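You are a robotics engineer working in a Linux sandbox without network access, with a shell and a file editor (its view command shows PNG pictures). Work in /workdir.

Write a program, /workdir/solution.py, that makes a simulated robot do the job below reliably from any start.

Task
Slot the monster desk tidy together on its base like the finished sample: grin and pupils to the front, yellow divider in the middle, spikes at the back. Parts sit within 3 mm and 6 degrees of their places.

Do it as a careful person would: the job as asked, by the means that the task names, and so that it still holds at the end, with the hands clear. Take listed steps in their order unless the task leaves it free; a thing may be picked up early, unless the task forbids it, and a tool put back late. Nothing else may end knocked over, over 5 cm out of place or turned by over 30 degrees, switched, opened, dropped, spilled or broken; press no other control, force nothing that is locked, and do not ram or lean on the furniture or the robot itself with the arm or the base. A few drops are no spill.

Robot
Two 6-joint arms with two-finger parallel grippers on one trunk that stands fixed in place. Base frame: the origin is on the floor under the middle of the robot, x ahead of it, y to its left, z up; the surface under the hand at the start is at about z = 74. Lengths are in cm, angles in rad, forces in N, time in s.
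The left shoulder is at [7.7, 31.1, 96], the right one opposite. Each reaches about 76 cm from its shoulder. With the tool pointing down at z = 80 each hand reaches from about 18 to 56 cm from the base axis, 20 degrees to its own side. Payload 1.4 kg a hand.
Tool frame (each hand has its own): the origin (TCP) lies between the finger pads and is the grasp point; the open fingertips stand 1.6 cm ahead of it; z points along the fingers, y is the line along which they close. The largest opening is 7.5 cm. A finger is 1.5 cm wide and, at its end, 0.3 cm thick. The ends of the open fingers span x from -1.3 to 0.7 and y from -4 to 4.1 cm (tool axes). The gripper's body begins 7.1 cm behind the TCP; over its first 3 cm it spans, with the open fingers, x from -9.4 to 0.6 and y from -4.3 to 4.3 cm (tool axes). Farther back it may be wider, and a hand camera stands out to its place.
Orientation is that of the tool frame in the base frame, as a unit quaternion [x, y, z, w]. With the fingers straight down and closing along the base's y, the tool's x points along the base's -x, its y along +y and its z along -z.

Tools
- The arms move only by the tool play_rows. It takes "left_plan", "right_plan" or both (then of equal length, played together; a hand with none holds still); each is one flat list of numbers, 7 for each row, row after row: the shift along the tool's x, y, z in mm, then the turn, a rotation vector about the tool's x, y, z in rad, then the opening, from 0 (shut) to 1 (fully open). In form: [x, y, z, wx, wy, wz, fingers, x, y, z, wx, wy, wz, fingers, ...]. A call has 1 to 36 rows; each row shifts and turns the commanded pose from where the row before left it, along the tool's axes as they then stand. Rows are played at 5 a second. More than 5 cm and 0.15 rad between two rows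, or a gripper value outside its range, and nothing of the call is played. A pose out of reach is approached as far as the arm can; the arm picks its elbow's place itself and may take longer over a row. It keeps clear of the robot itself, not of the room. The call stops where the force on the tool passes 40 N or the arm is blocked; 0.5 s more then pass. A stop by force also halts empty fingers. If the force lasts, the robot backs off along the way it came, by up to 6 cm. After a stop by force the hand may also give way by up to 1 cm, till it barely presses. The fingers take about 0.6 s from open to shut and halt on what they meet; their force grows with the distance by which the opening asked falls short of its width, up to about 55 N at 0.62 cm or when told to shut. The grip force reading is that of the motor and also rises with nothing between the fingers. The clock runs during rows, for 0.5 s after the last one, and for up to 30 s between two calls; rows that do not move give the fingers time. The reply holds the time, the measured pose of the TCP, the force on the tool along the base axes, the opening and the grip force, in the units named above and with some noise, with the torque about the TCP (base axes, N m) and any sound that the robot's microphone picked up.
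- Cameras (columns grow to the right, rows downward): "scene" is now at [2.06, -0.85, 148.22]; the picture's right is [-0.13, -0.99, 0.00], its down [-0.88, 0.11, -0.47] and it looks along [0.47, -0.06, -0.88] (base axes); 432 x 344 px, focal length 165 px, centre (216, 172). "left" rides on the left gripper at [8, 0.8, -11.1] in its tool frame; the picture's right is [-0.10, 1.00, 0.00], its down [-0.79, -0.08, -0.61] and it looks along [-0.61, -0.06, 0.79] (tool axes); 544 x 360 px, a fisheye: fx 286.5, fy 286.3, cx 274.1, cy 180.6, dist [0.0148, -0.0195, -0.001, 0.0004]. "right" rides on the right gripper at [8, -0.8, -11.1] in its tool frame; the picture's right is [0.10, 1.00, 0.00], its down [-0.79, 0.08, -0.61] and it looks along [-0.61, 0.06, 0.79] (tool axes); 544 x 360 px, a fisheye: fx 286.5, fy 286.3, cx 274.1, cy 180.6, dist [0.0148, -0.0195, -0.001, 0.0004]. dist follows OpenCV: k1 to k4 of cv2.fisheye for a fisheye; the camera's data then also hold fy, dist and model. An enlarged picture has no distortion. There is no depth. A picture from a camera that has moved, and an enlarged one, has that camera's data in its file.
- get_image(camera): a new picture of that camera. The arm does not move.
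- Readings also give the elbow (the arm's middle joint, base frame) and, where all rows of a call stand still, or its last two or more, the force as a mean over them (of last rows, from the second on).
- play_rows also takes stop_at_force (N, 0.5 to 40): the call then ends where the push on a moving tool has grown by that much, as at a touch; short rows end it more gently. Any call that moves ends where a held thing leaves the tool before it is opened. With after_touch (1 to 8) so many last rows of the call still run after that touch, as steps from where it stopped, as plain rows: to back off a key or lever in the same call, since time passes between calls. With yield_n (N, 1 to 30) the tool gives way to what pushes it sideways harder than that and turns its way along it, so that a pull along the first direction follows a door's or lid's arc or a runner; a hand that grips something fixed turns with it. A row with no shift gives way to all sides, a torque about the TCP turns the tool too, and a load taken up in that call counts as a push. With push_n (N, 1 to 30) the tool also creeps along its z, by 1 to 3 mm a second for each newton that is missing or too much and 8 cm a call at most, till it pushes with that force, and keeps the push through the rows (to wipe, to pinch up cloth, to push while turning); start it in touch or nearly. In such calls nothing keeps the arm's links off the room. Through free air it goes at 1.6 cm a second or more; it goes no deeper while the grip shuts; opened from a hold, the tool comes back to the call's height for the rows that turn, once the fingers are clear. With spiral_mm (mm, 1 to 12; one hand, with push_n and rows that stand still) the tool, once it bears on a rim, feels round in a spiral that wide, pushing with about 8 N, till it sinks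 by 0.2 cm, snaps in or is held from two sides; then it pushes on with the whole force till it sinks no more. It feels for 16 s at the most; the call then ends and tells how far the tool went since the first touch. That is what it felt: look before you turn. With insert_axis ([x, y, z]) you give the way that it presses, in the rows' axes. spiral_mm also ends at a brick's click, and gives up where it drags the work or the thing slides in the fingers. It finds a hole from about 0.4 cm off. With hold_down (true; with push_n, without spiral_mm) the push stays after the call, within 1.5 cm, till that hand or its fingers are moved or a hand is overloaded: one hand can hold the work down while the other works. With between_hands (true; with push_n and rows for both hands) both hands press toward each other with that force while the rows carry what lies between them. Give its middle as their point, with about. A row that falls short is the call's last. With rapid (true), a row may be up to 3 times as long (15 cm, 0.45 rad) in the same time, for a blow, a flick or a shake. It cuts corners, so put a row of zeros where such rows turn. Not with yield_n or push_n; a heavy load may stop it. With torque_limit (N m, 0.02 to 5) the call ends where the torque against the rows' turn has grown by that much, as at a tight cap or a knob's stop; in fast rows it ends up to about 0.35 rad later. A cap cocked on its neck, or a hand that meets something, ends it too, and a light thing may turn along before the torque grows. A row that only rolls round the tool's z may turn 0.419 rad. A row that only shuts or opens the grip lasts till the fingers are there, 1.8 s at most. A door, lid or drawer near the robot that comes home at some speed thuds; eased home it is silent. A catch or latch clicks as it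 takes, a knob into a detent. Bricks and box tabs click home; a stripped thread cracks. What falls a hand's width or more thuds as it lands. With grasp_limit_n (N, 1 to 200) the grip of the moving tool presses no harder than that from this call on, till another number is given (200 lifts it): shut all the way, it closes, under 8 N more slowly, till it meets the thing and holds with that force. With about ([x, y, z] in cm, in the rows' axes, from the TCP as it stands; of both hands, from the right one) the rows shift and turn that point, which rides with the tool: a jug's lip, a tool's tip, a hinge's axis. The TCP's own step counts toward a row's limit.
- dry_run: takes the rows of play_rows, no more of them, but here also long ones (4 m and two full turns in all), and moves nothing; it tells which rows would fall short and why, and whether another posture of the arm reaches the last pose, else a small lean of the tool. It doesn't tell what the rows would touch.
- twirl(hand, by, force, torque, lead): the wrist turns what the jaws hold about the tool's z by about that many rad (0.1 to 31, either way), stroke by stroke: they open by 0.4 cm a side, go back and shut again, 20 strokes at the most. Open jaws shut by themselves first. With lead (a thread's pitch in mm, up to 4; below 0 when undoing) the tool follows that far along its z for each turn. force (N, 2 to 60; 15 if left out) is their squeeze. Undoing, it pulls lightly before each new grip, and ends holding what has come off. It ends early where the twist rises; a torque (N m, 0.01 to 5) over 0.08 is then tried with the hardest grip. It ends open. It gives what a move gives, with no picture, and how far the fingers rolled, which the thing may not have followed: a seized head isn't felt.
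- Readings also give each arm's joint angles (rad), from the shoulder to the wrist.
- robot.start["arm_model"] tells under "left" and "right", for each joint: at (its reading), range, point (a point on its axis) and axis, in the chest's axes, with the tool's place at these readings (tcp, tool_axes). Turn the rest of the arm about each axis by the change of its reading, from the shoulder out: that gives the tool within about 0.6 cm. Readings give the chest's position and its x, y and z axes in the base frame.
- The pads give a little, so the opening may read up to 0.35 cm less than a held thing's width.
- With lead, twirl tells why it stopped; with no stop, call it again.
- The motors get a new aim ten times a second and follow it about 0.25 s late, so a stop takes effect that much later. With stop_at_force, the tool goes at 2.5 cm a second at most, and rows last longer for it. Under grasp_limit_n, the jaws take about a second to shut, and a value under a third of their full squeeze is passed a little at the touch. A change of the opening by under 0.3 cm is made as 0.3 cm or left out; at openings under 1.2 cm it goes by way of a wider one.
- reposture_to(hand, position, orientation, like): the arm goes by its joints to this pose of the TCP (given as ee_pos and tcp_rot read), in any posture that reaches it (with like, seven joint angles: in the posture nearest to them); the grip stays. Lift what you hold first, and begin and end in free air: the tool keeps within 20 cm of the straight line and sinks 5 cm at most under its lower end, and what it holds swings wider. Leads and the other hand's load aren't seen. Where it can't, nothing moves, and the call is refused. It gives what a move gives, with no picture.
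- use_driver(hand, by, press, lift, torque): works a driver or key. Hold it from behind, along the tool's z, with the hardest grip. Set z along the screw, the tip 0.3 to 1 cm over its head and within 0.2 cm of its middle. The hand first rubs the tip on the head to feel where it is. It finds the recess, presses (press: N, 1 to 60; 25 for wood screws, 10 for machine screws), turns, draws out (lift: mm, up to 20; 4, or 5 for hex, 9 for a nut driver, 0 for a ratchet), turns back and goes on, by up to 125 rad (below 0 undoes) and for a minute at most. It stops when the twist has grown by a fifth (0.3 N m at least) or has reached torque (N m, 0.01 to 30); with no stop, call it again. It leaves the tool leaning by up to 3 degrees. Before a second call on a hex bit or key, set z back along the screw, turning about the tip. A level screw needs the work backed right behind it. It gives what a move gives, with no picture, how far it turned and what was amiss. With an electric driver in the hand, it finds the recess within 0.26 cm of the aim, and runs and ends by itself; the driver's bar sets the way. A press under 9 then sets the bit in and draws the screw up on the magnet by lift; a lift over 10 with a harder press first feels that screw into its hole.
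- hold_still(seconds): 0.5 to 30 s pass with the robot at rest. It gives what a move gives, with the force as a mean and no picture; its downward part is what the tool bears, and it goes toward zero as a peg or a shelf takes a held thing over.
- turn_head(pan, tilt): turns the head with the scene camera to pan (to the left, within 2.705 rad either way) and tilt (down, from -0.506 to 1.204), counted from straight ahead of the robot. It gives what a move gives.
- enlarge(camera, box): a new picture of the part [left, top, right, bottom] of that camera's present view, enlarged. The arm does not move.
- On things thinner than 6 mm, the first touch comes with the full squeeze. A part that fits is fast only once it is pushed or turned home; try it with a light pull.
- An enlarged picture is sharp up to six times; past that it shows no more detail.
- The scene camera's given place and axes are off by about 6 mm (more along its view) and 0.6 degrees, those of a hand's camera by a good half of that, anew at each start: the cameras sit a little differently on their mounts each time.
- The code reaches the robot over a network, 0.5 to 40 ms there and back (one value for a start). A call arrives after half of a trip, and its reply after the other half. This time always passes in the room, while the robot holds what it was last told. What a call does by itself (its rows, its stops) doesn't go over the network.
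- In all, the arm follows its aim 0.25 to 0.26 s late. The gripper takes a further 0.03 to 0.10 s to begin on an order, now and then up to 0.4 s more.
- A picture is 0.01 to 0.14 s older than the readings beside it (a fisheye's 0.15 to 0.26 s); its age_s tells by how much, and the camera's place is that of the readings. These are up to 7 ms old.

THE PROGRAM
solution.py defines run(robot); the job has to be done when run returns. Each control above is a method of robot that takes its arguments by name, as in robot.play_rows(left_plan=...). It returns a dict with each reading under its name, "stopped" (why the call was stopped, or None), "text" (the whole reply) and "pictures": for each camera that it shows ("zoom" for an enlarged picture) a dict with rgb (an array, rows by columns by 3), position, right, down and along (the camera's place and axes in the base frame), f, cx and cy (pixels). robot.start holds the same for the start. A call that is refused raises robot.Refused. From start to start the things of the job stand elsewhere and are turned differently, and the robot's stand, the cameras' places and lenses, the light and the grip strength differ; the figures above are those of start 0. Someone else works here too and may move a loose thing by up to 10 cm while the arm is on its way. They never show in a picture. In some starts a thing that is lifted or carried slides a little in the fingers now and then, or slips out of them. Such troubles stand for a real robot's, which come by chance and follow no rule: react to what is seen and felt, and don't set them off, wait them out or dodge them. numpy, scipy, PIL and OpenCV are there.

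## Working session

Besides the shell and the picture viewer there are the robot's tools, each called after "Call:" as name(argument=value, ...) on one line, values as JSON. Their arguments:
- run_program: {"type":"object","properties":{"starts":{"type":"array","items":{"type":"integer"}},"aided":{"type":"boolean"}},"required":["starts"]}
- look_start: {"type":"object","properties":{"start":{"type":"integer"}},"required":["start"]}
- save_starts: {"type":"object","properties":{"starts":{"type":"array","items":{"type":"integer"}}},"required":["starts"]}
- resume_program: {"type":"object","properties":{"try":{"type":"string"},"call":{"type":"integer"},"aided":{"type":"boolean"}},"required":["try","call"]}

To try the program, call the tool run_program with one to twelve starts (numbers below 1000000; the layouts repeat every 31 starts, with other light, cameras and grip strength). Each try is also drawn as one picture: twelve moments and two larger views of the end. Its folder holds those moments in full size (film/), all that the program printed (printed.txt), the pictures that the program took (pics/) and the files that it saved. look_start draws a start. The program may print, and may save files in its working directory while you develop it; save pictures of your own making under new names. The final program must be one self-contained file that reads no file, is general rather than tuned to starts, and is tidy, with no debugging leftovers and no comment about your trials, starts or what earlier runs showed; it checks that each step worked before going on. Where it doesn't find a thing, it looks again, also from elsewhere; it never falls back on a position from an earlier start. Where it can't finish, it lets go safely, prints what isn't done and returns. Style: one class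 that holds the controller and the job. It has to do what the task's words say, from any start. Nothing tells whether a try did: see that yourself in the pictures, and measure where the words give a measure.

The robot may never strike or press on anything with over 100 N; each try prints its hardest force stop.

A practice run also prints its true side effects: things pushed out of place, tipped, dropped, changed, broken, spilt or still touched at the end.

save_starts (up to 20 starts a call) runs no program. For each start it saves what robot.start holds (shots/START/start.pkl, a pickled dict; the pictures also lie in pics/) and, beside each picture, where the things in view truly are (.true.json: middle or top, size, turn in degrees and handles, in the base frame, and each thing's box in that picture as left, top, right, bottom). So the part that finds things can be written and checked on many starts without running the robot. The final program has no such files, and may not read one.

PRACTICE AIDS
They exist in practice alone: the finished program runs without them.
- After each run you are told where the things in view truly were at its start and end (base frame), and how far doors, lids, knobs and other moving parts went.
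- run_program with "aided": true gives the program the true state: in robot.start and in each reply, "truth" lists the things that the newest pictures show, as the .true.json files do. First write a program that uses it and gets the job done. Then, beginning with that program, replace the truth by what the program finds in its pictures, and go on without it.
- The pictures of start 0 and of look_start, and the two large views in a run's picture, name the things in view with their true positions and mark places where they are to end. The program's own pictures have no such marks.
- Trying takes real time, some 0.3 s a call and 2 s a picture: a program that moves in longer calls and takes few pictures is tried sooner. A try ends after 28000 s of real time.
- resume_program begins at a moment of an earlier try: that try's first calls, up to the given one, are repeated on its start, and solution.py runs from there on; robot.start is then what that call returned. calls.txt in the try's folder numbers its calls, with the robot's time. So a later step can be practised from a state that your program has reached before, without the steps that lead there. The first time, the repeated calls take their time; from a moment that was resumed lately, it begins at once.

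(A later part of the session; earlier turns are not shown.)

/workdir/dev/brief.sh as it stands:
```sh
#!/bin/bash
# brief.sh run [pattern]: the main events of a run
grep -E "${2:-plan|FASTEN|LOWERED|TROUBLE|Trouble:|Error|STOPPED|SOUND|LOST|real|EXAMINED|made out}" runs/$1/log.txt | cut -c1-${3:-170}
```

Call:
run_program(starts=[33,44,28,10,15,3,17,12], aided=true)

```text
start 33: the program ran to its end; ended at 1159 s after 551 calls; force stops 0; side effects: none; picture: runs/033_start33/film.png
truly, at the start (base frame, cm): side panel middle [39.5, 14.5, 79.2], turned -90.0 degrees; side panel middle [39.5, 29.0, 79.2], turned -90.0 degrees; spiked panel middle [52.0, 30.0, 80.9], turned -90.0 degrees; divider panel middle [55.5, 14.5, 78.9], turned -90.0 degrees; face panel middle [41.0, -20.5, 79.5], turned -90.0 degrees; wooden eye middle [49.9, -15.7, 76.4], turned 85.0 degrees; wooden eye middle [33.6, -13.4, 76.4], turned 159.0 degrees; finished desk tidy middle [53.3, -35.5, 81.6], turned -90.0 degrees; red jumper middle [48.3, -69.9, 76.7], its own corners (two of the hem, then the upper outer ends) [[49.2, -60.6, 74.5], [53.5, -81.1, 74.2], [47.2, -72.0, 74.1], [46.0, -70.7, 74.1]], the middle of its top edge [55.5, -72.4, 74.2], 15% lying open
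truly, at the end (base frame, cm): side panel middle [45.5, -8.1, 79.9], turned 0.0 degrees; side panel middle [45.5, 2.0, 79.9], turned 0.0 degrees; spiked panel middle [49.5, -3.1, 82.3], turned -90.0 degrees; divider panel middle [45.5, -3.1, 80.3], turned 90.0 degrees; face panel middle [41.0, -20.5, 79.5], turned -90.0 degrees; wooden eye middle [55.2, -16.8, 76.4], turned 78.0 degrees; wooden eye middle [33.6, -13.4, 76.4], turned 159.0 degrees; finished desk tidy middle [53.3, -35.5, 81.6], turned -90.0 degrees; red jumper middle [48.3, -69.9, 76.7], its own corners (two of the hem, then the upper outer ends) [[49.2, -60.6, 74.5], [53.5, -81.1, 74.2], [47.2, -72.0, 74.1], [46.0, -70.7, 74.1]], the middle of its top edge [55.5, -72.4, 74.2], 15% lying open
Setback: the divider slipped out of the left hand.
Setback: no divider can be brought to its place.
Setback: no divider can be brought to its place.
Setback: no divider can be brought to its place.
Setback: no divider can be brought to its place.
Setback: no divider can be brought to its place.
Setback: no divider can be brought to its place.
Setback: no divider can be brought to its place.
Setback: no divider can be brought to its place.
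Setback: no divider can be brought to its place.
Setback: no divider can be brought to its place.
Setback: no divider can be brought to its place.
Not done: divider, face, left eye, right eye.

start 44: the program ran to its end; ended at 1898 s after 1112 calls; force stops 0; side effects: dt back on the floor; picture: runs/033_start44/film.png
truly, at the start (base frame, cm): side panel middle [44.5, 29.5, 79.2], turned -90.0 degrees; side panel middle [44.5, 44.0, 79.2], turned -90.0 degrees; spiked panel middle [57.0, 45.0, 80.9], turned -90.0 degrees; divider panel middle [60.5, 29.5, 78.9], turned -90.0 degrees; face panel middle [46.0, -5.5, 79.5], turned -90.0 degrees; wooden eye middle [43.1, -24.1, 76.4], turned 71.0 degrees; wooden eye middle [37.1, -24.3, 76.4], turned 41.0 degrees; red jumper middle [53.3, -54.9, 76.7], its own corners (two of the hem, then the upper outer ends) [[54.2, -45.6, 74.5], [58.6, -66.1, 74.2], [52.2, -57.0, 74.1], [51.1, -55.7, 74.1]], the middle of its top edge [60.5, -57.3, 74.2], 15% lying open; finished desk tidy middle [58.3, -20.5, 81.6], turned -90.0 degrees
truly, at the end (base frame, cm): side panel middle [50.2, 6.7, 79.9], turned -180.0 degrees; side panel middle [50.2, 16.7, 79.9], turned -180.0 degrees; spiked panel middle [26.1, 18.6, 0.3], turned 138.0 degrees; divider panel middle [50.2, 11.7, 80.3], turned -90.0 degrees; face panel middle [46.0, -5.5, 79.5], turned -90.0 degrees; wooden eye middle [43.1, -24.1, 76.4], turned 71.0 degrees; wooden eye middle [37.1, -24.3, 76.4], turned 41.0 degrees; red jumper middle [53.3, -54.9, 76.7], its own corners (two of the hem, then the upper outer ends) [[54.2, -45.6, 74.5], [58.6, -66.1, 74.2], [52.2, -57.0, 74.1], [51.1, -55.7, 74.1]], the middle of its top edge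 [60.5, -57.3, 74.2], 15% lying open
Setback: what should bear the spiked is out of place.
Setback: what should bear the divider is out of place.
Setback: no side can be brought to its place.
Setback: no spiked can be brought to its place.
Setback: no spiked can be brought to its place.
Setback: no spiked can be brought to its place.
Setback: no spiked can be brought to its place.
Setback: no spiked can be brought to its place.
Setback: no spiked can be brought to its place.
Setback: no spiked can be brought to its place.
Setback: no spiked can be brought to its place.
Setback: no spiked can be brought to its place.
Not done: spikes, face, left eye, right eye.

start 28: the program ran to its end; ended at 861 s after 538 calls; force stops 0; side effects: none; picture: runs/033_start28/film.png
truly, at the start (base frame, cm): side panel middle [44.5, 19.5, 79.2], turned -90.0 degrees; side panel middle [44.5, 34.0, 79.2], turned -90.0 degrees; spiked panel middle [57.0, 35.0, 80.9], turned -90.0 degrees; divider panel middle [60.5, 19.5, 78.9], turned -90.0 degrees; face panel middle [46.0, -15.5, 79.5], turned -90.0 degrees; wooden eye middle [53.8, -18.2, 76.4], turned -96.0 degrees; wooden eye middle [57.8, -8.9, 76.4], turned 105.0 degrees; finished desk tidy middle [58.3, -30.5, 81.6], turned -90.0 degrees; red jumper middle [53.3, -64.9, 76.7], its own corners (two of the hem, then the upper outer ends) [[54.2, -55.6, 74.5], [58.5, -76.1, 74.2], [52.2, -67.0, 74.1], [51.0, -65.7, 74.1]], the middle of its top edge [60.5, -67.4, 74.2], 15% lying open
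truly, at the end (base frame, cm): side panel middle [50.6, -3.0, 79.9], turned 0.0 degrees; side panel middle [50.5, 7.0, 79.9], turned 180.0 degrees; spiked panel middle [54.5, 2.0, 82.3], turned 90.0 degrees; divider panel middle [50.5, 2.0, 80.3], turned -90.0 degrees; face panel middle [46.5, 2.0, 80.9], turned -90.0 degrees; wooden eye middle [46.5, 4.6, 85.8], turned -90.0 degrees; wooden eye middle [46.6, -0.5, 85.8], turned -90.0 degrees
Setback: no divider can be brought to its place.
Setback: no divider can be brought to its place.
The desk tidy is complete.

start 10: the program ran to its end; ended at 938 s after 558 calls; force stops 0; side effects: none; picture: runs/033_start10/film.png
truly, at the start (base frame, cm): side panel middle [44.5, 14.5, 79.2], turned -90.0 degrees; side panel middle [44.5, 29.0, 79.2], turned -90.0 degrees; spiked panel middle [57.0, 30.0, 80.9], turned -90.0 degrees; divider panel middle [60.5, 14.5, 78.9], turned -90.0 degrees; face panel middle [46.0, -20.5, 79.5], turned -90.0 degrees; wooden eye middle [61.2, -9.5, 76.4], turned 130.0 degrees; wooden eye middle [48.6, -43.8, 76.4], turned 110.0 degrees; desk tidy base middle [50.5, -3.0, 75.6], turned -90.0 degrees; desk tidy project board middle [49.5, -3.0, 75.4], turned -90.0 degrees; finished desk tidy middle [58.3, -35.5, 81.6], turned -90.0 degrees
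truly, at the end (base frame, cm): side panel middle [51.0, -7.9, 79.9], turned -180.0 degrees; side panel middle [50.9, 2.1, 79.9], turned -180.0 degrees; spiked panel middle [55.0, -2.9, 82.3], turned 90.0 degrees; divider panel middle [50.9, -2.9, 80.3], turned -90.0 degrees; face panel middle [46.9, -3.0, 80.9], turned -90.0 degrees; wooden eye middle [46.9, -5.6, 85.8], turned -90.0 degrees; wooden eye middle [46.9, -0.4, 85.8], turned -90.0 degrees
Setback: what should bear the eye is out of place.
The desk tidy is complete.

start 15: the program ran to its end; ended at 843 s after 551 calls; force stops 0; side effects: none; picture: runs/033_start15/film.png
truly, at the start (base frame, cm): side panel middle [49.5, 9.5, 79.2], turned -90.0 degrees; side panel middle [49.5, 24.0, 79.2], turned -90.0 degrees; spiked panel middle [62.0, 25.0, 80.9], turned -90.0 degrees; divider panel middle [65.5, 9.5, 78.9], turned -90.0 degrees; face panel middle [51.0, -25.5, 79.5], turned -90.0 degrees; wooden eye middle [52.5, -50.7, 75.5], turned -4.0 degrees; wooden eye middle [52.0, -42.5, 76.4], turned 149.0 degrees; finished desk tidy middle [63.3, -40.5, 81.6], turned -90.0 degrees
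truly, at the end (base frame, cm): side panel middle [53.5, -13.2, 79.9], turned 179.0 degrees; side panel middle [53.7, -3.2, 79.9], turned -1.0 degrees; spiked panel middle [57.6, -8.3, 82.3], turned -91.0 degrees; divider panel middle [53.6, -8.2, 80.3], turned 89.0 degrees; face panel middle [49.6, -8.1, 80.9], turned -91.0 degrees; wooden eye middle [49.5, -10.7, 85.8], turned -91.0 degrees; wooden eye middle [49.6, -5.5, 85.8], turned -91.0 degrees
The desk tidy is complete.

start 3: the program ran to its end; ended at 1759 s after 709 calls; force stops 0; side effects: none; picture: runs/033_start3/film.png
truly, at the start (base frame, cm): side panel middle [44.5, 19.5, 79.2], turned -90.0 degrees; side panel middle [44.5, 34.0, 79.2], turned -90.0 degrees; spiked panel middle [57.0, 35.0, 80.9], turned -90.0 degrees; divider panel middle [60.5, 19.5, 78.9], turned -90.0 degrees; face panel middle [46.0, -15.5, 79.5], turned -90.0 degrees; wooden eye middle [34.5, -22.7, 76.4], turned -122.0 degrees; wooden eye middle [41.1, -27.7, 76.4], turned 61.0 degrees; desk tidy base middle [50.5, 2.0, 75.6], turned -90.0 degrees; desk tidy project board middle [49.5, 2.0, 75.4], turned -90.0 degrees; finished desk tidy middle [58.3, -30.5, 81.6], turned -90.0 degrees
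truly, at the end (base frame, cm): side panel middle [50.7, -3.1, 79.9], turned 0.0 degrees; side panel middle [50.7, 6.9, 79.9], turned 0.0 degrees; spiked panel middle [54.7, 1.9, 82.3], turned 90.0 degrees; divider panel middle [50.7, 1.8, 80.3], turned -90.0 degrees; face panel middle [46.0, -15.5, 79.5], turned -90.0 degrees; wooden eye middle [34.5, -22.7, 76.4], turned -122.0 degrees; wooden eye middle [40.9, -35.4, 76.4], turned 59.0 degrees
Setback: no divider can be brought to its place.
Setback: no divider can be brought to its place.
Setback: no divider can be brought to its place.
Setback: no divider can be brought to its place.
Setback: no divider can be brought to its place.
Setback: no divider can be brought to its place.
Setback: no divider can be brought to its place.
Setback: no divider can be brought to its place.
Setback: no divider can be brought to its place.
Setback: no divider can be brought to its place.
Setback: no divider can be brought to its place.
Setback: no divider can be brought to its place.
Not done: divider, face, left eye, right eye.

start 17: the program ran to its end; ended at 1245 s after 712 calls; force stops 0; side effects: none; picture: runs/033_start17/film.png
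truly, at the start (base frame, cm): side panel middle [44.5, 24.5, 79.2], turned -90.0 degrees; side panel middle [44.5, 39.0, 79.2], turned -90.0 degrees; spiked panel middle [57.0, 40.0, 80.9], turned -90.0 degrees; divider panel middle [60.5, 24.5, 78.9], turned -90.0 degrees; face panel middle [46.0, -10.5, 79.5], turned -90.0 degrees; wooden eye middle [57.7, -6.8, 76.4], turned -107.0 degrees; wooden eye middle [45.4, -36.4, 74.8], turned 39.0 degrees; red jumper middle [53.3, -59.9, 76.7], its own corners (two of the hem, then the upper outer ends) [[54.2, -50.6, 74.5], [58.5, -71.1, 74.2], [52.2, -62.0, 74.1], [51.0, -60.7, 74.1]], the middle of its top edge [60.5, -62.4, 74.2], 15% lying open; finished desk tidy middle [58.3, -25.5, 81.6], turned -90.0 degrees
truly, at the end (base frame, cm): side panel middle [50.5, 2.1, 79.9], turned 0.0 degrees; side panel middle [50.5, 12.1, 79.9], turned -180.0 degrees; spiked panel middle [54.5, 7.1, 82.3], turned 90.0 degrees; divider panel middle [50.5, 7.1, 80.3], turned 90.0 degrees; face panel middle [46.6, 7.1, 80.9], turned -90.0 degrees; wooden eye middle [46.5, 9.7, 85.8], turned -90.0 degrees; wooden eye middle [46.5, 4.6, 85.8], turned -90.0 degrees; red jumper middle [53.3, -59.9, 76.7], its own corners (two of the hem, then the upper outer ends) [[54.2, -50.6, 74.5], [58.5, -71.1, 74.2], [52.2, -62.0, 74.1], [51.0, -60.7, 74.1]], the middle of its top edge [60.5, -62.4, 74.2], 15% lying open
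Setback: the left hand cannot reach its goal.
Setback: no divider can be brought to its place.
Setback: no divider can be brought to its place.
Setback: no divider can be brought to its place.
Setback: no divider can be brought to its place.
Setback: no divider can be brought to its place.
Setback: the left hand was stopped on its way.
Setback: the left hand was stopped on its way.
The desk tidy is complete.

start 12: the program ran to its end; ended at 869 s after 557 calls; force stops 0; side effects: none; picture: runs/033_start12/film.png
truly, at the start (base frame, cm): side panel middle [39.5, 9.5, 79.2], turned -90.0 degrees; side panel middle [39.5, 24.0, 79.2], turned -90.0 degrees; spiked panel middle [52.0, 25.0, 80.9], turned -90.0 degrees; divider panel middle [55.5, 9.5, 78.9], turned -90.0 degrees; face panel middle [41.0, -25.5, 79.5], turned -90.0 degrees; wooden eye middle [29.0, -40.1, 76.4], turned -5.0 degrees; wooden eye middle [25.0, -20.6, 74.8], turned 75.0 degrees; desk tidy base middle [45.5, -8.0, 75.6], turned -90.0 degrees; desk tidy project board middle [44.5, -8.0, 75.4], turned -90.0 degrees; finished desk tidy middle [53.3, -40.5, 81.6], turned -90.0 degrees
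truly, at the end (base frame, cm): side panel middle [45.6, -13.1, 79.9], turned -180.0 degrees; side panel middle [45.5, -3.2, 79.9], turned 0.0 degrees; spiked panel middle [49.6, -8.1, 82.3], turned -90.0 degrees; divider panel middle [45.6, -8.1, 80.3], turned -90.0 degrees; face panel middle [41.6, -8.2, 80.9], turned -90.0 degrees; wooden eye middle [41.6, -5.6, 85.8], turned -89.0 degrees; wooden eye middle [25.0, -20.6, 74.8], turned 75.0 degrees; finished desk tidy middle [53.3, -40.5, 81.6], turned -90.0 degrees
Setback: the left hand was stopped on its way.
Setback: the left hand was stopped on its way.
Setback: the left hand was stopped on its way.
Setback: the left hand was stopped on its way.
Setback: the left hand was stopped on its way.
Setback: the left hand was stopped on its way.
Setback: the left hand was stopped on its way.
Setback: the right hand was stopped on its way.
Setback: the left hand was stopped on its way.
Setback: the right hand was stopped on its way.
Setback: the right hand was stopped on its way.
Setback: the left hand was stopped on its way.
Not done: right eye.
```

```bash
cd /workdir; P="plan [dsf]|TAKEN|TROUBLE|FASTEN|LOWERED|EXAM|STOPPED|SOUND|PUT|put at|made out|SEATS"; for s in 3 ; do echo "== $s"; dev/brief.sh 033_start$s "$P" 150| sed -n '12,46p'; done; echo == 17;  dev/brief.sh 033_start17 "$P" 150| sed -n '14,24p'
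```

```text
== 3
 121.5 #49 made out eye 22 None cpu 0.8
 125.5 #51 made out eye 24 (array([ 42. , -34.2,  74.9]), np.float64(1.0)) cpu 1.0
 129.7 #53 EXAMINED eye [ 41.9 -34.1  76.4] z [-0.03  0.03  1.  ] y [-0.86  0.51 -0.04] 
 140.3 #56 made out eye 27 (array([52.5, 10.2, 74.9]), np.float64(0.84)) cpu 0.9
 148.0 #58 EXAMINED eye [52.6 10.  76.4] z [ 0.   -0.05  1.  ] y [-0.05 -1.   -0.05] FORGOTTEN
 154.6 #60 made out eye 30 (array([28.6,  3.9, 74. ]), np.float64(0.76)) cpu 1.0
 161.8 #62 EXAMINED eye [28.6  3.9 75.5] z [-0.  0.  1.] y [-0.88 -0.48 -0.  ] FORGOTTEN
 173.4 #65 made out eye 33 None cpu 0.8
 181.2 #67 made out eye 35 (array([ 29.5, -13.3,  77. ]), np.float64(0.97)) cpu 1.0
 186.4 #69 EXAMINED eye [ 29.5 -13.3  75.5] z [-0.01  0.   -1.  ] y [ 1.    0.02 -0.01] FORGOTTEN
 200.9 #72 made out eye 38 (array([62.8, 13.4, 74.9]), np.float64(1.0)) cpu 1.8
 209.3 #74 EXAMINED eye [62.8 13.4 76.4] z [0.01 0.01 1.  ] y [-0.75 -0.66  0.01] FORGOTTEN
 219.2 #77 made out eye 41 (array([62.8, 13.4, 75.7]), np.float64(0.74)) cpu 1.0
 232.4 #80 EXAMINED eye [62.5 14.8 75.8] z [-0.26  0.97  0.02] y [ 0.02 -0.02  1.  ] FORGOTTEN
 244.1 #83 made out eye 44 None cpu 0.1
 255.5 #86 made out eye 46 None cpu 0.0
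 261.8 #88 made out eye 48 (array([48.5, 27.6, 74.9]), np.float64(0.97)) cpu 1.1
 269.5 #90 EXAMINED eye [48.5 27.6 76.4] z [-0. -0.  1.] y [0.62 0.79 0.  ] FORGOTTEN
 269.5 #90 plan side None [44.7 21.  74.9] 0.14 left [ 0.5   0.   -0.87 -2.1   0.    7.57] w 0.6 lean 0 insert cpu 0.1
 269.5 #90 plan side None [44.5 35.6 74.9] 0.14 left [ 0.5   0.   -0.87 -2.1   0.    7.57] w 0.6 lean 0 insert cpu 0.1
 289.1 #101 TAKEN left 0.49 53.2 rise 3.65
 316.7 #133 LOWERED 0.0mm
 340.3 #144 EXAMINED side [51.  -0.8 79.7] z [0.   0.17 0.99] y [-0.01  0.99 -0.17] 
 340.3 #144 SEATS right side:7.0mm/9.7d
 355.0 #148 EXAMINED side [51.  -0.8 79.7] z [0.   0.17 0.99] y [-0.01  0.99 -0.17] 
 355.0 #148 plan side None [51.  -1.6 75.4] 0.14 left [ 0.5   0.   -0.87 -2.1   0.    7.57] w 0.6 lean 0 insert cpu 0.0
 379.4 #162 TAKEN left 0.49 52.5 rise 3.63
 398.3 #188 LOWERED 0.3mm
 403.1 #193 FASTEN side [ 0.1 -0.5  0.2  0.1  0.1 -0.2]
 403.1 #193 SEATS right side:0.0mm/0.0d
 403.1 #193 plan side None [44.5 35.6 74.9] 0.02 left [-0.17  0.   -0.98  2.03  0.    7.6 ] w 0.6 lean 0 insert cpu 0.0
 426.6 #204 TAKEN left 0.49 53.1 rise 3.61
 455.4 #236 LOWERED 0.9mm
 460.6 #241 FASTEN side [ 0.1  0.6  0.9 -0.2 -0.2  0.1]
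 460.6 #241 SEATS right side:1.1mm/0.3d left side:0.0mm/0.0d
== 17
 189.6 #97 SEATS right side:6.1mm/9.5d
 203.2 #101 EXAMINED side [50.3  2.9 79.9] z [0.   0.17 0.99] y [-0.01  0.99 -0.17] 
 203.2 #101 plan side None [50.3  2.2 75.6] 0.06 left [ 0.34  0.   -0.94 -2.07  0.    7.59] w 0.6 lean 0 insert cpu 0.1
 225.7 #115 TAKEN left 0.52 52.1 rise 3.89
 245.6 #140 LOWERED 0.8mm
 250.7 #145 FASTEN side [ 0.3 -1.2  0.5  0.1  0.1  0.1]
 250.7 #145 SEATS right side:0.0mm/0.0d
 250.7 #145 plan side None [44.1 39.4 74.9] 0.00 left [ 0.   0.  -1.   2.   0.   7.6] w 0.6 lean 0 insert cpu 0.0
 277.6 #159 TAKEN left 0.52 51.5 rise 3.06
 306.6 #186 LOWERED 1.2mm
 312.1 #191 FASTEN side [ 0.8  0.5  0.9 -0.2 -0.4  0. ]
```

```bash
cd /workdir; P="plan [dsf]|TAKEN|TROUBLE|FASTEN|LOWERED|EXAM|STOPPED|SOUND|PUT|put at|made out|SEATS"; dev/brief.sh 033_start3 "$P" 150| sed -n '1,11p;47,68p'; echo == 33;  dev/brief.sh 033_start33 "$P" 150| sed -n '16,52p'
```

```text
  45.1 #18 made out eye 5 (array([ 53. , -22.5,  74.9]), np.float64(0.73)) cpu 1.3
  52.9 #20 EXAMINED eye [ 53.  -22.6  76.4] z [-0.   -0.04  1.  ] y [ 0.04 -1.   -0.04] FORGOTTEN
  59.5 #22 made out eye 8 (array([ 28.3, -28.1,  74. ]), np.float64(0.66)) cpu 2.1
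  68.8 #24 EXAMINED eye [ 27.9 -28.2  75.5] z [-0.05 -0.    1.  ] y [1.   0.03 0.05] 
  76.1 #26 made out eye 11 (array([ 33.1, -12. ,  77.9]), np.float64(1.0)) cpu 0.9
  84.0 #28 EXAMINED eye [ 32.8 -12.1  76.4] z [ 0.02 -0.03 -1.  ] y [ 0.03 -1.    0.03] FORGOTTEN
  96.6 #39 EXAMINED eye [ 27.4 -28.5  75.7] z [-0.02 -0.01  1.  ] y [1.   0.01 0.02] FORGOTTEN
 101.0 #41 made out eye 16 (array([ 50.7, -29.1,  77.9]), np.float64(0.76)) cpu 1.1
 107.4 #43 EXAMINED eye [ 50.8 -29.1  76.4] z [ 0.02  0.01 -1.  ] y [0.95 0.31 0.02] FORGOTTEN
 111.5 #45 made out eye 19 (array([ 42.1, -26.4,  74.9]), np.float64(0.9)) cpu 0.9
 116.8 #47 EXAMINED eye [ 42.1 -26.5  76.4] z [-0.01 -0.01  1.  ] y [0.86 0.51 0.01] FORGOTTEN
 460.6 #241 plan divider None [60.7 21.3 74.9] 6.29 left [ 0.87  0.   -0.5   1.83  0.    7.24] w 0.6 lean 10 insert cpu 1.3
 500.5 #260 TAKEN left 0.49 53.6 rise 3.99
 551.0 #305 LOWERED 1.0mm
 555.9 #310 FASTEN divider [ 1.1 -0.3  1.   0.2  0.1 -0.1]
 555.9 #310 SEATS right side:1.4mm/0.3d left side:1.3mm/0.5d divider:0.0mm/0.0d
 555.9 #310 plan spiked None [56.9 36.8 74.9] 4.88 left [-0.64  0.   -0.77 -1.87  0.    9.16] w 0.6 lean 7 insert cpu 1.2
 597.3 #326 TAKEN left 0.53 52.9 rise 3.65
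 642.2 #369 LOWERED 2.1mm
 647.0 #374 FASTEN spiked [-0.7 -0.4  2.1 -1.  -0.5 -0.4]
 647.0 #374 SEATS right side:1.6mm/0.7d left side:1.4mm/0.7d divider:3.1mm/0.6d spikes:0.0mm/0.0d
 696.2 #381 EXAMINED divider [51.   3.4 80. ] z [-0.   -0.01  1.  ] y [1.   0.02 0.  ] 
 696.2 #381 plan divider None [51.   3.4 76. ] inf cpu 20.7
 696.2 #381 TROUBLE no divider can be brought to its place
 731.5 #392 made out eye 181 (array([ 53.6, -22.2,  74.9]), np.float64(0.71)) cpu 1.3
 739.6 #394 EXAMINED eye [ 53.6 -22.2  76.4] z [0.01 0.04 1.  ] y [-0.01  1.   -0.04] FORGOTTEN
 744.8 #396 made out eye 184 (array([ 50.5, -20.7,  74.9]), np.float64(0.85)) cpu 1.3
 752.6 #398 EXAMINED eye [ 50.5 -20.7  76.4] z [0. 0. 1.] y [ 0.94  0.35 -0.  ] FORGOTTEN
 756.5 #400 made out eye 187 None cpu 2.4
 770.8 #411 made out eye 190 None cpu 2.5
 778.1 #413 made out eye 192 (array([47.7, -7.1, 74.9]), np.float64(0.97)) cpu 1.3
 785.3 #415 EXAMINED eye [47.5 -7.2 76.4] z [-0.01 -0.01  1.  ] y [ 0.73 -0.68 -0.  ] FORGOTTEN
 792.4 #417 made out eye 195 (array([ 41.9, -34. ,  74.9]), np.float64(1.0)) cpu 1.2
== 33
 178.6 #94 TAKEN left 0.51 50.1 rise 3.07
 211.9 #134 LOWERED 0.6mm
 217.0 #139 FASTEN side [-0.3  0.5  0.4 -0.2 -0.2  0.1]
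 217.0 #139 SEATS right side:1.1mm/0.4d left side:0.0mm/0.0d
 217.0 #139 plan divider None [56.6 13.6 74.8] 0.23 left [ 0.5   0.   -0.87 -0.1   0.    6.87] w 0.6 lean 0 insert cpu 0.1
 245.5 #154 TAKEN left 0.51 44.7 rise 3.17
 247.9 #156 STOPPED stopped in row 5 (left hand): the held thing left the tool; the commanded pose is now the measured one t: 247.9
 249.3 #157 TROUBLE the divider slipped out of the left hand
 268.4 #170 EXAMINED side [46.4  0.4 79.9] z [-0.   -0.16  0.99] y [-0.01 -0.99 -0.16] 
 281.8 #174 EXAMINED side [46.4  0.4 79.9] z [-0.   -0.16  0.99] y [-0.01 -0.99 -0.16] 
 281.8 #174 plan side None [46.4  1.1 75.6] 0.22 left [-0.34  0.   -0.94  2.07  0.    7.59] w 0.6 lean 0 insert cpu 0.0
 299.5 #185 TAKEN left 0.51 43.3 rise 3.60
 320.6 #214 LOWERED 0.9mm
 325.8 #219 FASTEN side [ 0.2  0.2  0.8 -0.1 -0.1  0. ]
 325.8 #219 SEATS right side:0.8mm/0.1d left side:0.0mm/0.0d
 345.7 #231 made out divider 92 (array([55. ,  9.6, 75. ]), np.float64(0.69)) cpu 8.1
 367.5 #235 EXAMINED divider [52.5  6.9 76.2] z [-0.66 -0.71  0.26] y [0.15 0.21 0.97] 
 367.5 #235 plan divider None [55.2  9.7 75.2] 7.93 left [-0.   -0.94 -0.34 -5.97  1.51  2.45] w 1.3 lean 0 hand_over cpu 7.1
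 395.6 #251 TAKEN left 1.15 39.5 rise 3.86
 433.0 #268 TAKEN right 0.51 42.7 rise -0.04
 433.0 #268 SEATS right side:0.8mm/0.1d left side:0.5mm/0.2d
 433.0 #268 plan divider right [33.5  8.8 93.2] 0.38 right [ 0.5   0.   -0.87  1.9   0.    6.87] w 0.6 lean 0 insert cpu 0.1
 478.7 #313 LOWERED 0.4mm
 483.9 #318 FASTEN divider [ 0.1 -0.3  0.6 -0.1  0.1 -0.2]
 483.9 #318 SEATS right side:0.6mm/0.4d left side:0.8mm/0.3d divider:0.0mm/0.0d
 483.9 #318 plan spiked None [53.2 29.1 74.9] 0.48 left [ 0.64  0.   -0.77 -0.13  0.    8.85] w 0.6 lean 0 insert cpu 0.1
 515.5 #333 TAKEN left 0.54 49.7 rise 3.76
 564.3 #376 LOWERED 40.6mm
 587.4 #409 LOWERED 0.7mm
 592.7 #414 FASTEN spiked [0.4 0.6 1.  1.  0.5 0.2]
 592.7 #414 SEATS right side:1.3mm/0.9d left side:0.7mm/0.7d divider:3.1mm/1.6d spikes:0.0mm/0.0d
 624.0 #420 EXAMINED divider [46.4 -4.  79.9] z [ 0. -0.  1.] y [-1.    0.01  0.  ] 
 624.0 #420 plan divider None [46.4 -4.  75.9] inf cpu 25.3
 624.0 #420 TROUBLE no divider can be brought to its place
 675.6 #433 EXAMINED divider [46.4 -4.  79.9] z [-0. -0.  1.] y [-1.    0.01 -0.  ] 
 675.6 #433 plan divider None [46.4 -4.  75.9] inf cpu 26.3
 675.6 #433 TROUBLE no divider can be brought to its place
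```

```bash
cd /workdir; awk '$1>=555 && $1<=700' runs/033_start3/log.txt | grep -E "look" | cut -c1-150 | sed -n '3,12p;30,42p'
```

```text
 584.6 #317     look 149 left cam 2.0mm 0.47d spi*:210/0.87 d[-0. -0.  0. -0. -0.  0.] 
 586.1 #319     look 150 left cam 0.5mm 0.05d spi*:193/0.71 d[-0.  0. -0. -0. -0. -0.] 
 597.3 #327     look 151 left cam 0.0mm 0.00d spi*:102/0.87 d[-1.9  0.2  0.8  0.4 -0.7 -0.1] 
 615.6 #331     look 152 right cam 2.9mm 0.50d sam:98/0.97 sid:119/0.93 sid:119/0.92 spi*:266/0.97 div:165/0.74 fac:130/0.82 bas:192/0.69 d[ 4.1 -1.2 
 615.6 #332     look 153 left cam 1.0mm 0.42d sam:297/0.74 sid:101/0.99 sid:60/1.00 spi*:96/0.93 div:65/0.18 fac:174/0.90 bas:162/0.41 d[ 0.2 -0.1 -0.
 618.3 #334     look 154 right cam 0.2mm 0.04d sam:98/0.97 sid:119/0.93 sid:119/0.92 spi*:268/0.97 div:150/0.81 fac:127/0.83 bas:188/0.74 d[ 0.2  0.2 
 619.8 #336     look 155 right cam 0.1mm 0.02d sam:95/1.00 sid:114/0.93 sid:112/0.94 spi*:267/0.96 div:148/0.82 fac:124/0.77 bas:186/0.71 d[ 0.1 -0.2 
 619.8 #337     look 156 left cam 0.9mm 0.09d sam:206/0.76 sid:98/0.98 sid:43/1.00 spi*:97/0.97 div:64/0.30 fac:156/0.92 bas:159/0.53 d[ 0.1  0.  -0.1
 621.6 #339     look 157 right cam 0.1mm 0.02d sam:95/1.00 sid:113/0.93 sid:114/0.92 spi*:268/0.96 div:148/0.83 fac:123/0.81 bas:186/0.73 d[-0.3  0.2 
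 621.6 #340     look 158 left cam 0.3mm 0.04d sam:267/0.68 sid:99/0.98 sid:41/1.00 spi*:96/0.98 div:64/0.28 fac:163/0.90 bas:157/0.55 d[ 0.   0.1  0. 
 647.0 #374     look 176 left cam 1.1mm 0.27d sid:149/0.83 sid:85/0.95 spi*:182/0.63 div:63/0.75 fac:70/0.86 bas:156/0.50 d[ 0.1 -0.5  0.1 -0.3 -0.  -
 682.7 #378     look 177 right cam 1.3mm 0.28d sid:71/0.96 sid:83/0.94 spi:116/0.68 div*:139/0.86 bas:140/0.71 d[-0.  -0.8 -0.6 -1.3  0.3  0.1] 
 696.2 #381     look 178 left cam 1.8mm 0.50d sam:354/0.74 sid:163/0.93 sid:194/0.97 spi:122/0.79 div*:149/0.90 fac:109/0.77 bas:164/0.69 eye:18/0.72 
```

```bash
cd /workdir; ls; wc -l src/*; ls runs | tail -12
```

```text
bak
dev
montage.py
pics
runs
shots
solution.py
src
start0
tab.py
tab2.py
v
  466 src/10_head.py
  133 src/20_class.py
  234 src/30_vision.py
  242 src/40_survey.py
  251 src/50_motion.py
  201 src/60_plan.py
  319 src/70_job.py
    4 src/90_tail.py
 1850 total
030_start22
030_start28
031_start22
032_start22
033_start10
033_start12
033_start15
033_start17
033_start28
033_start3
033_start33
033_start44
```

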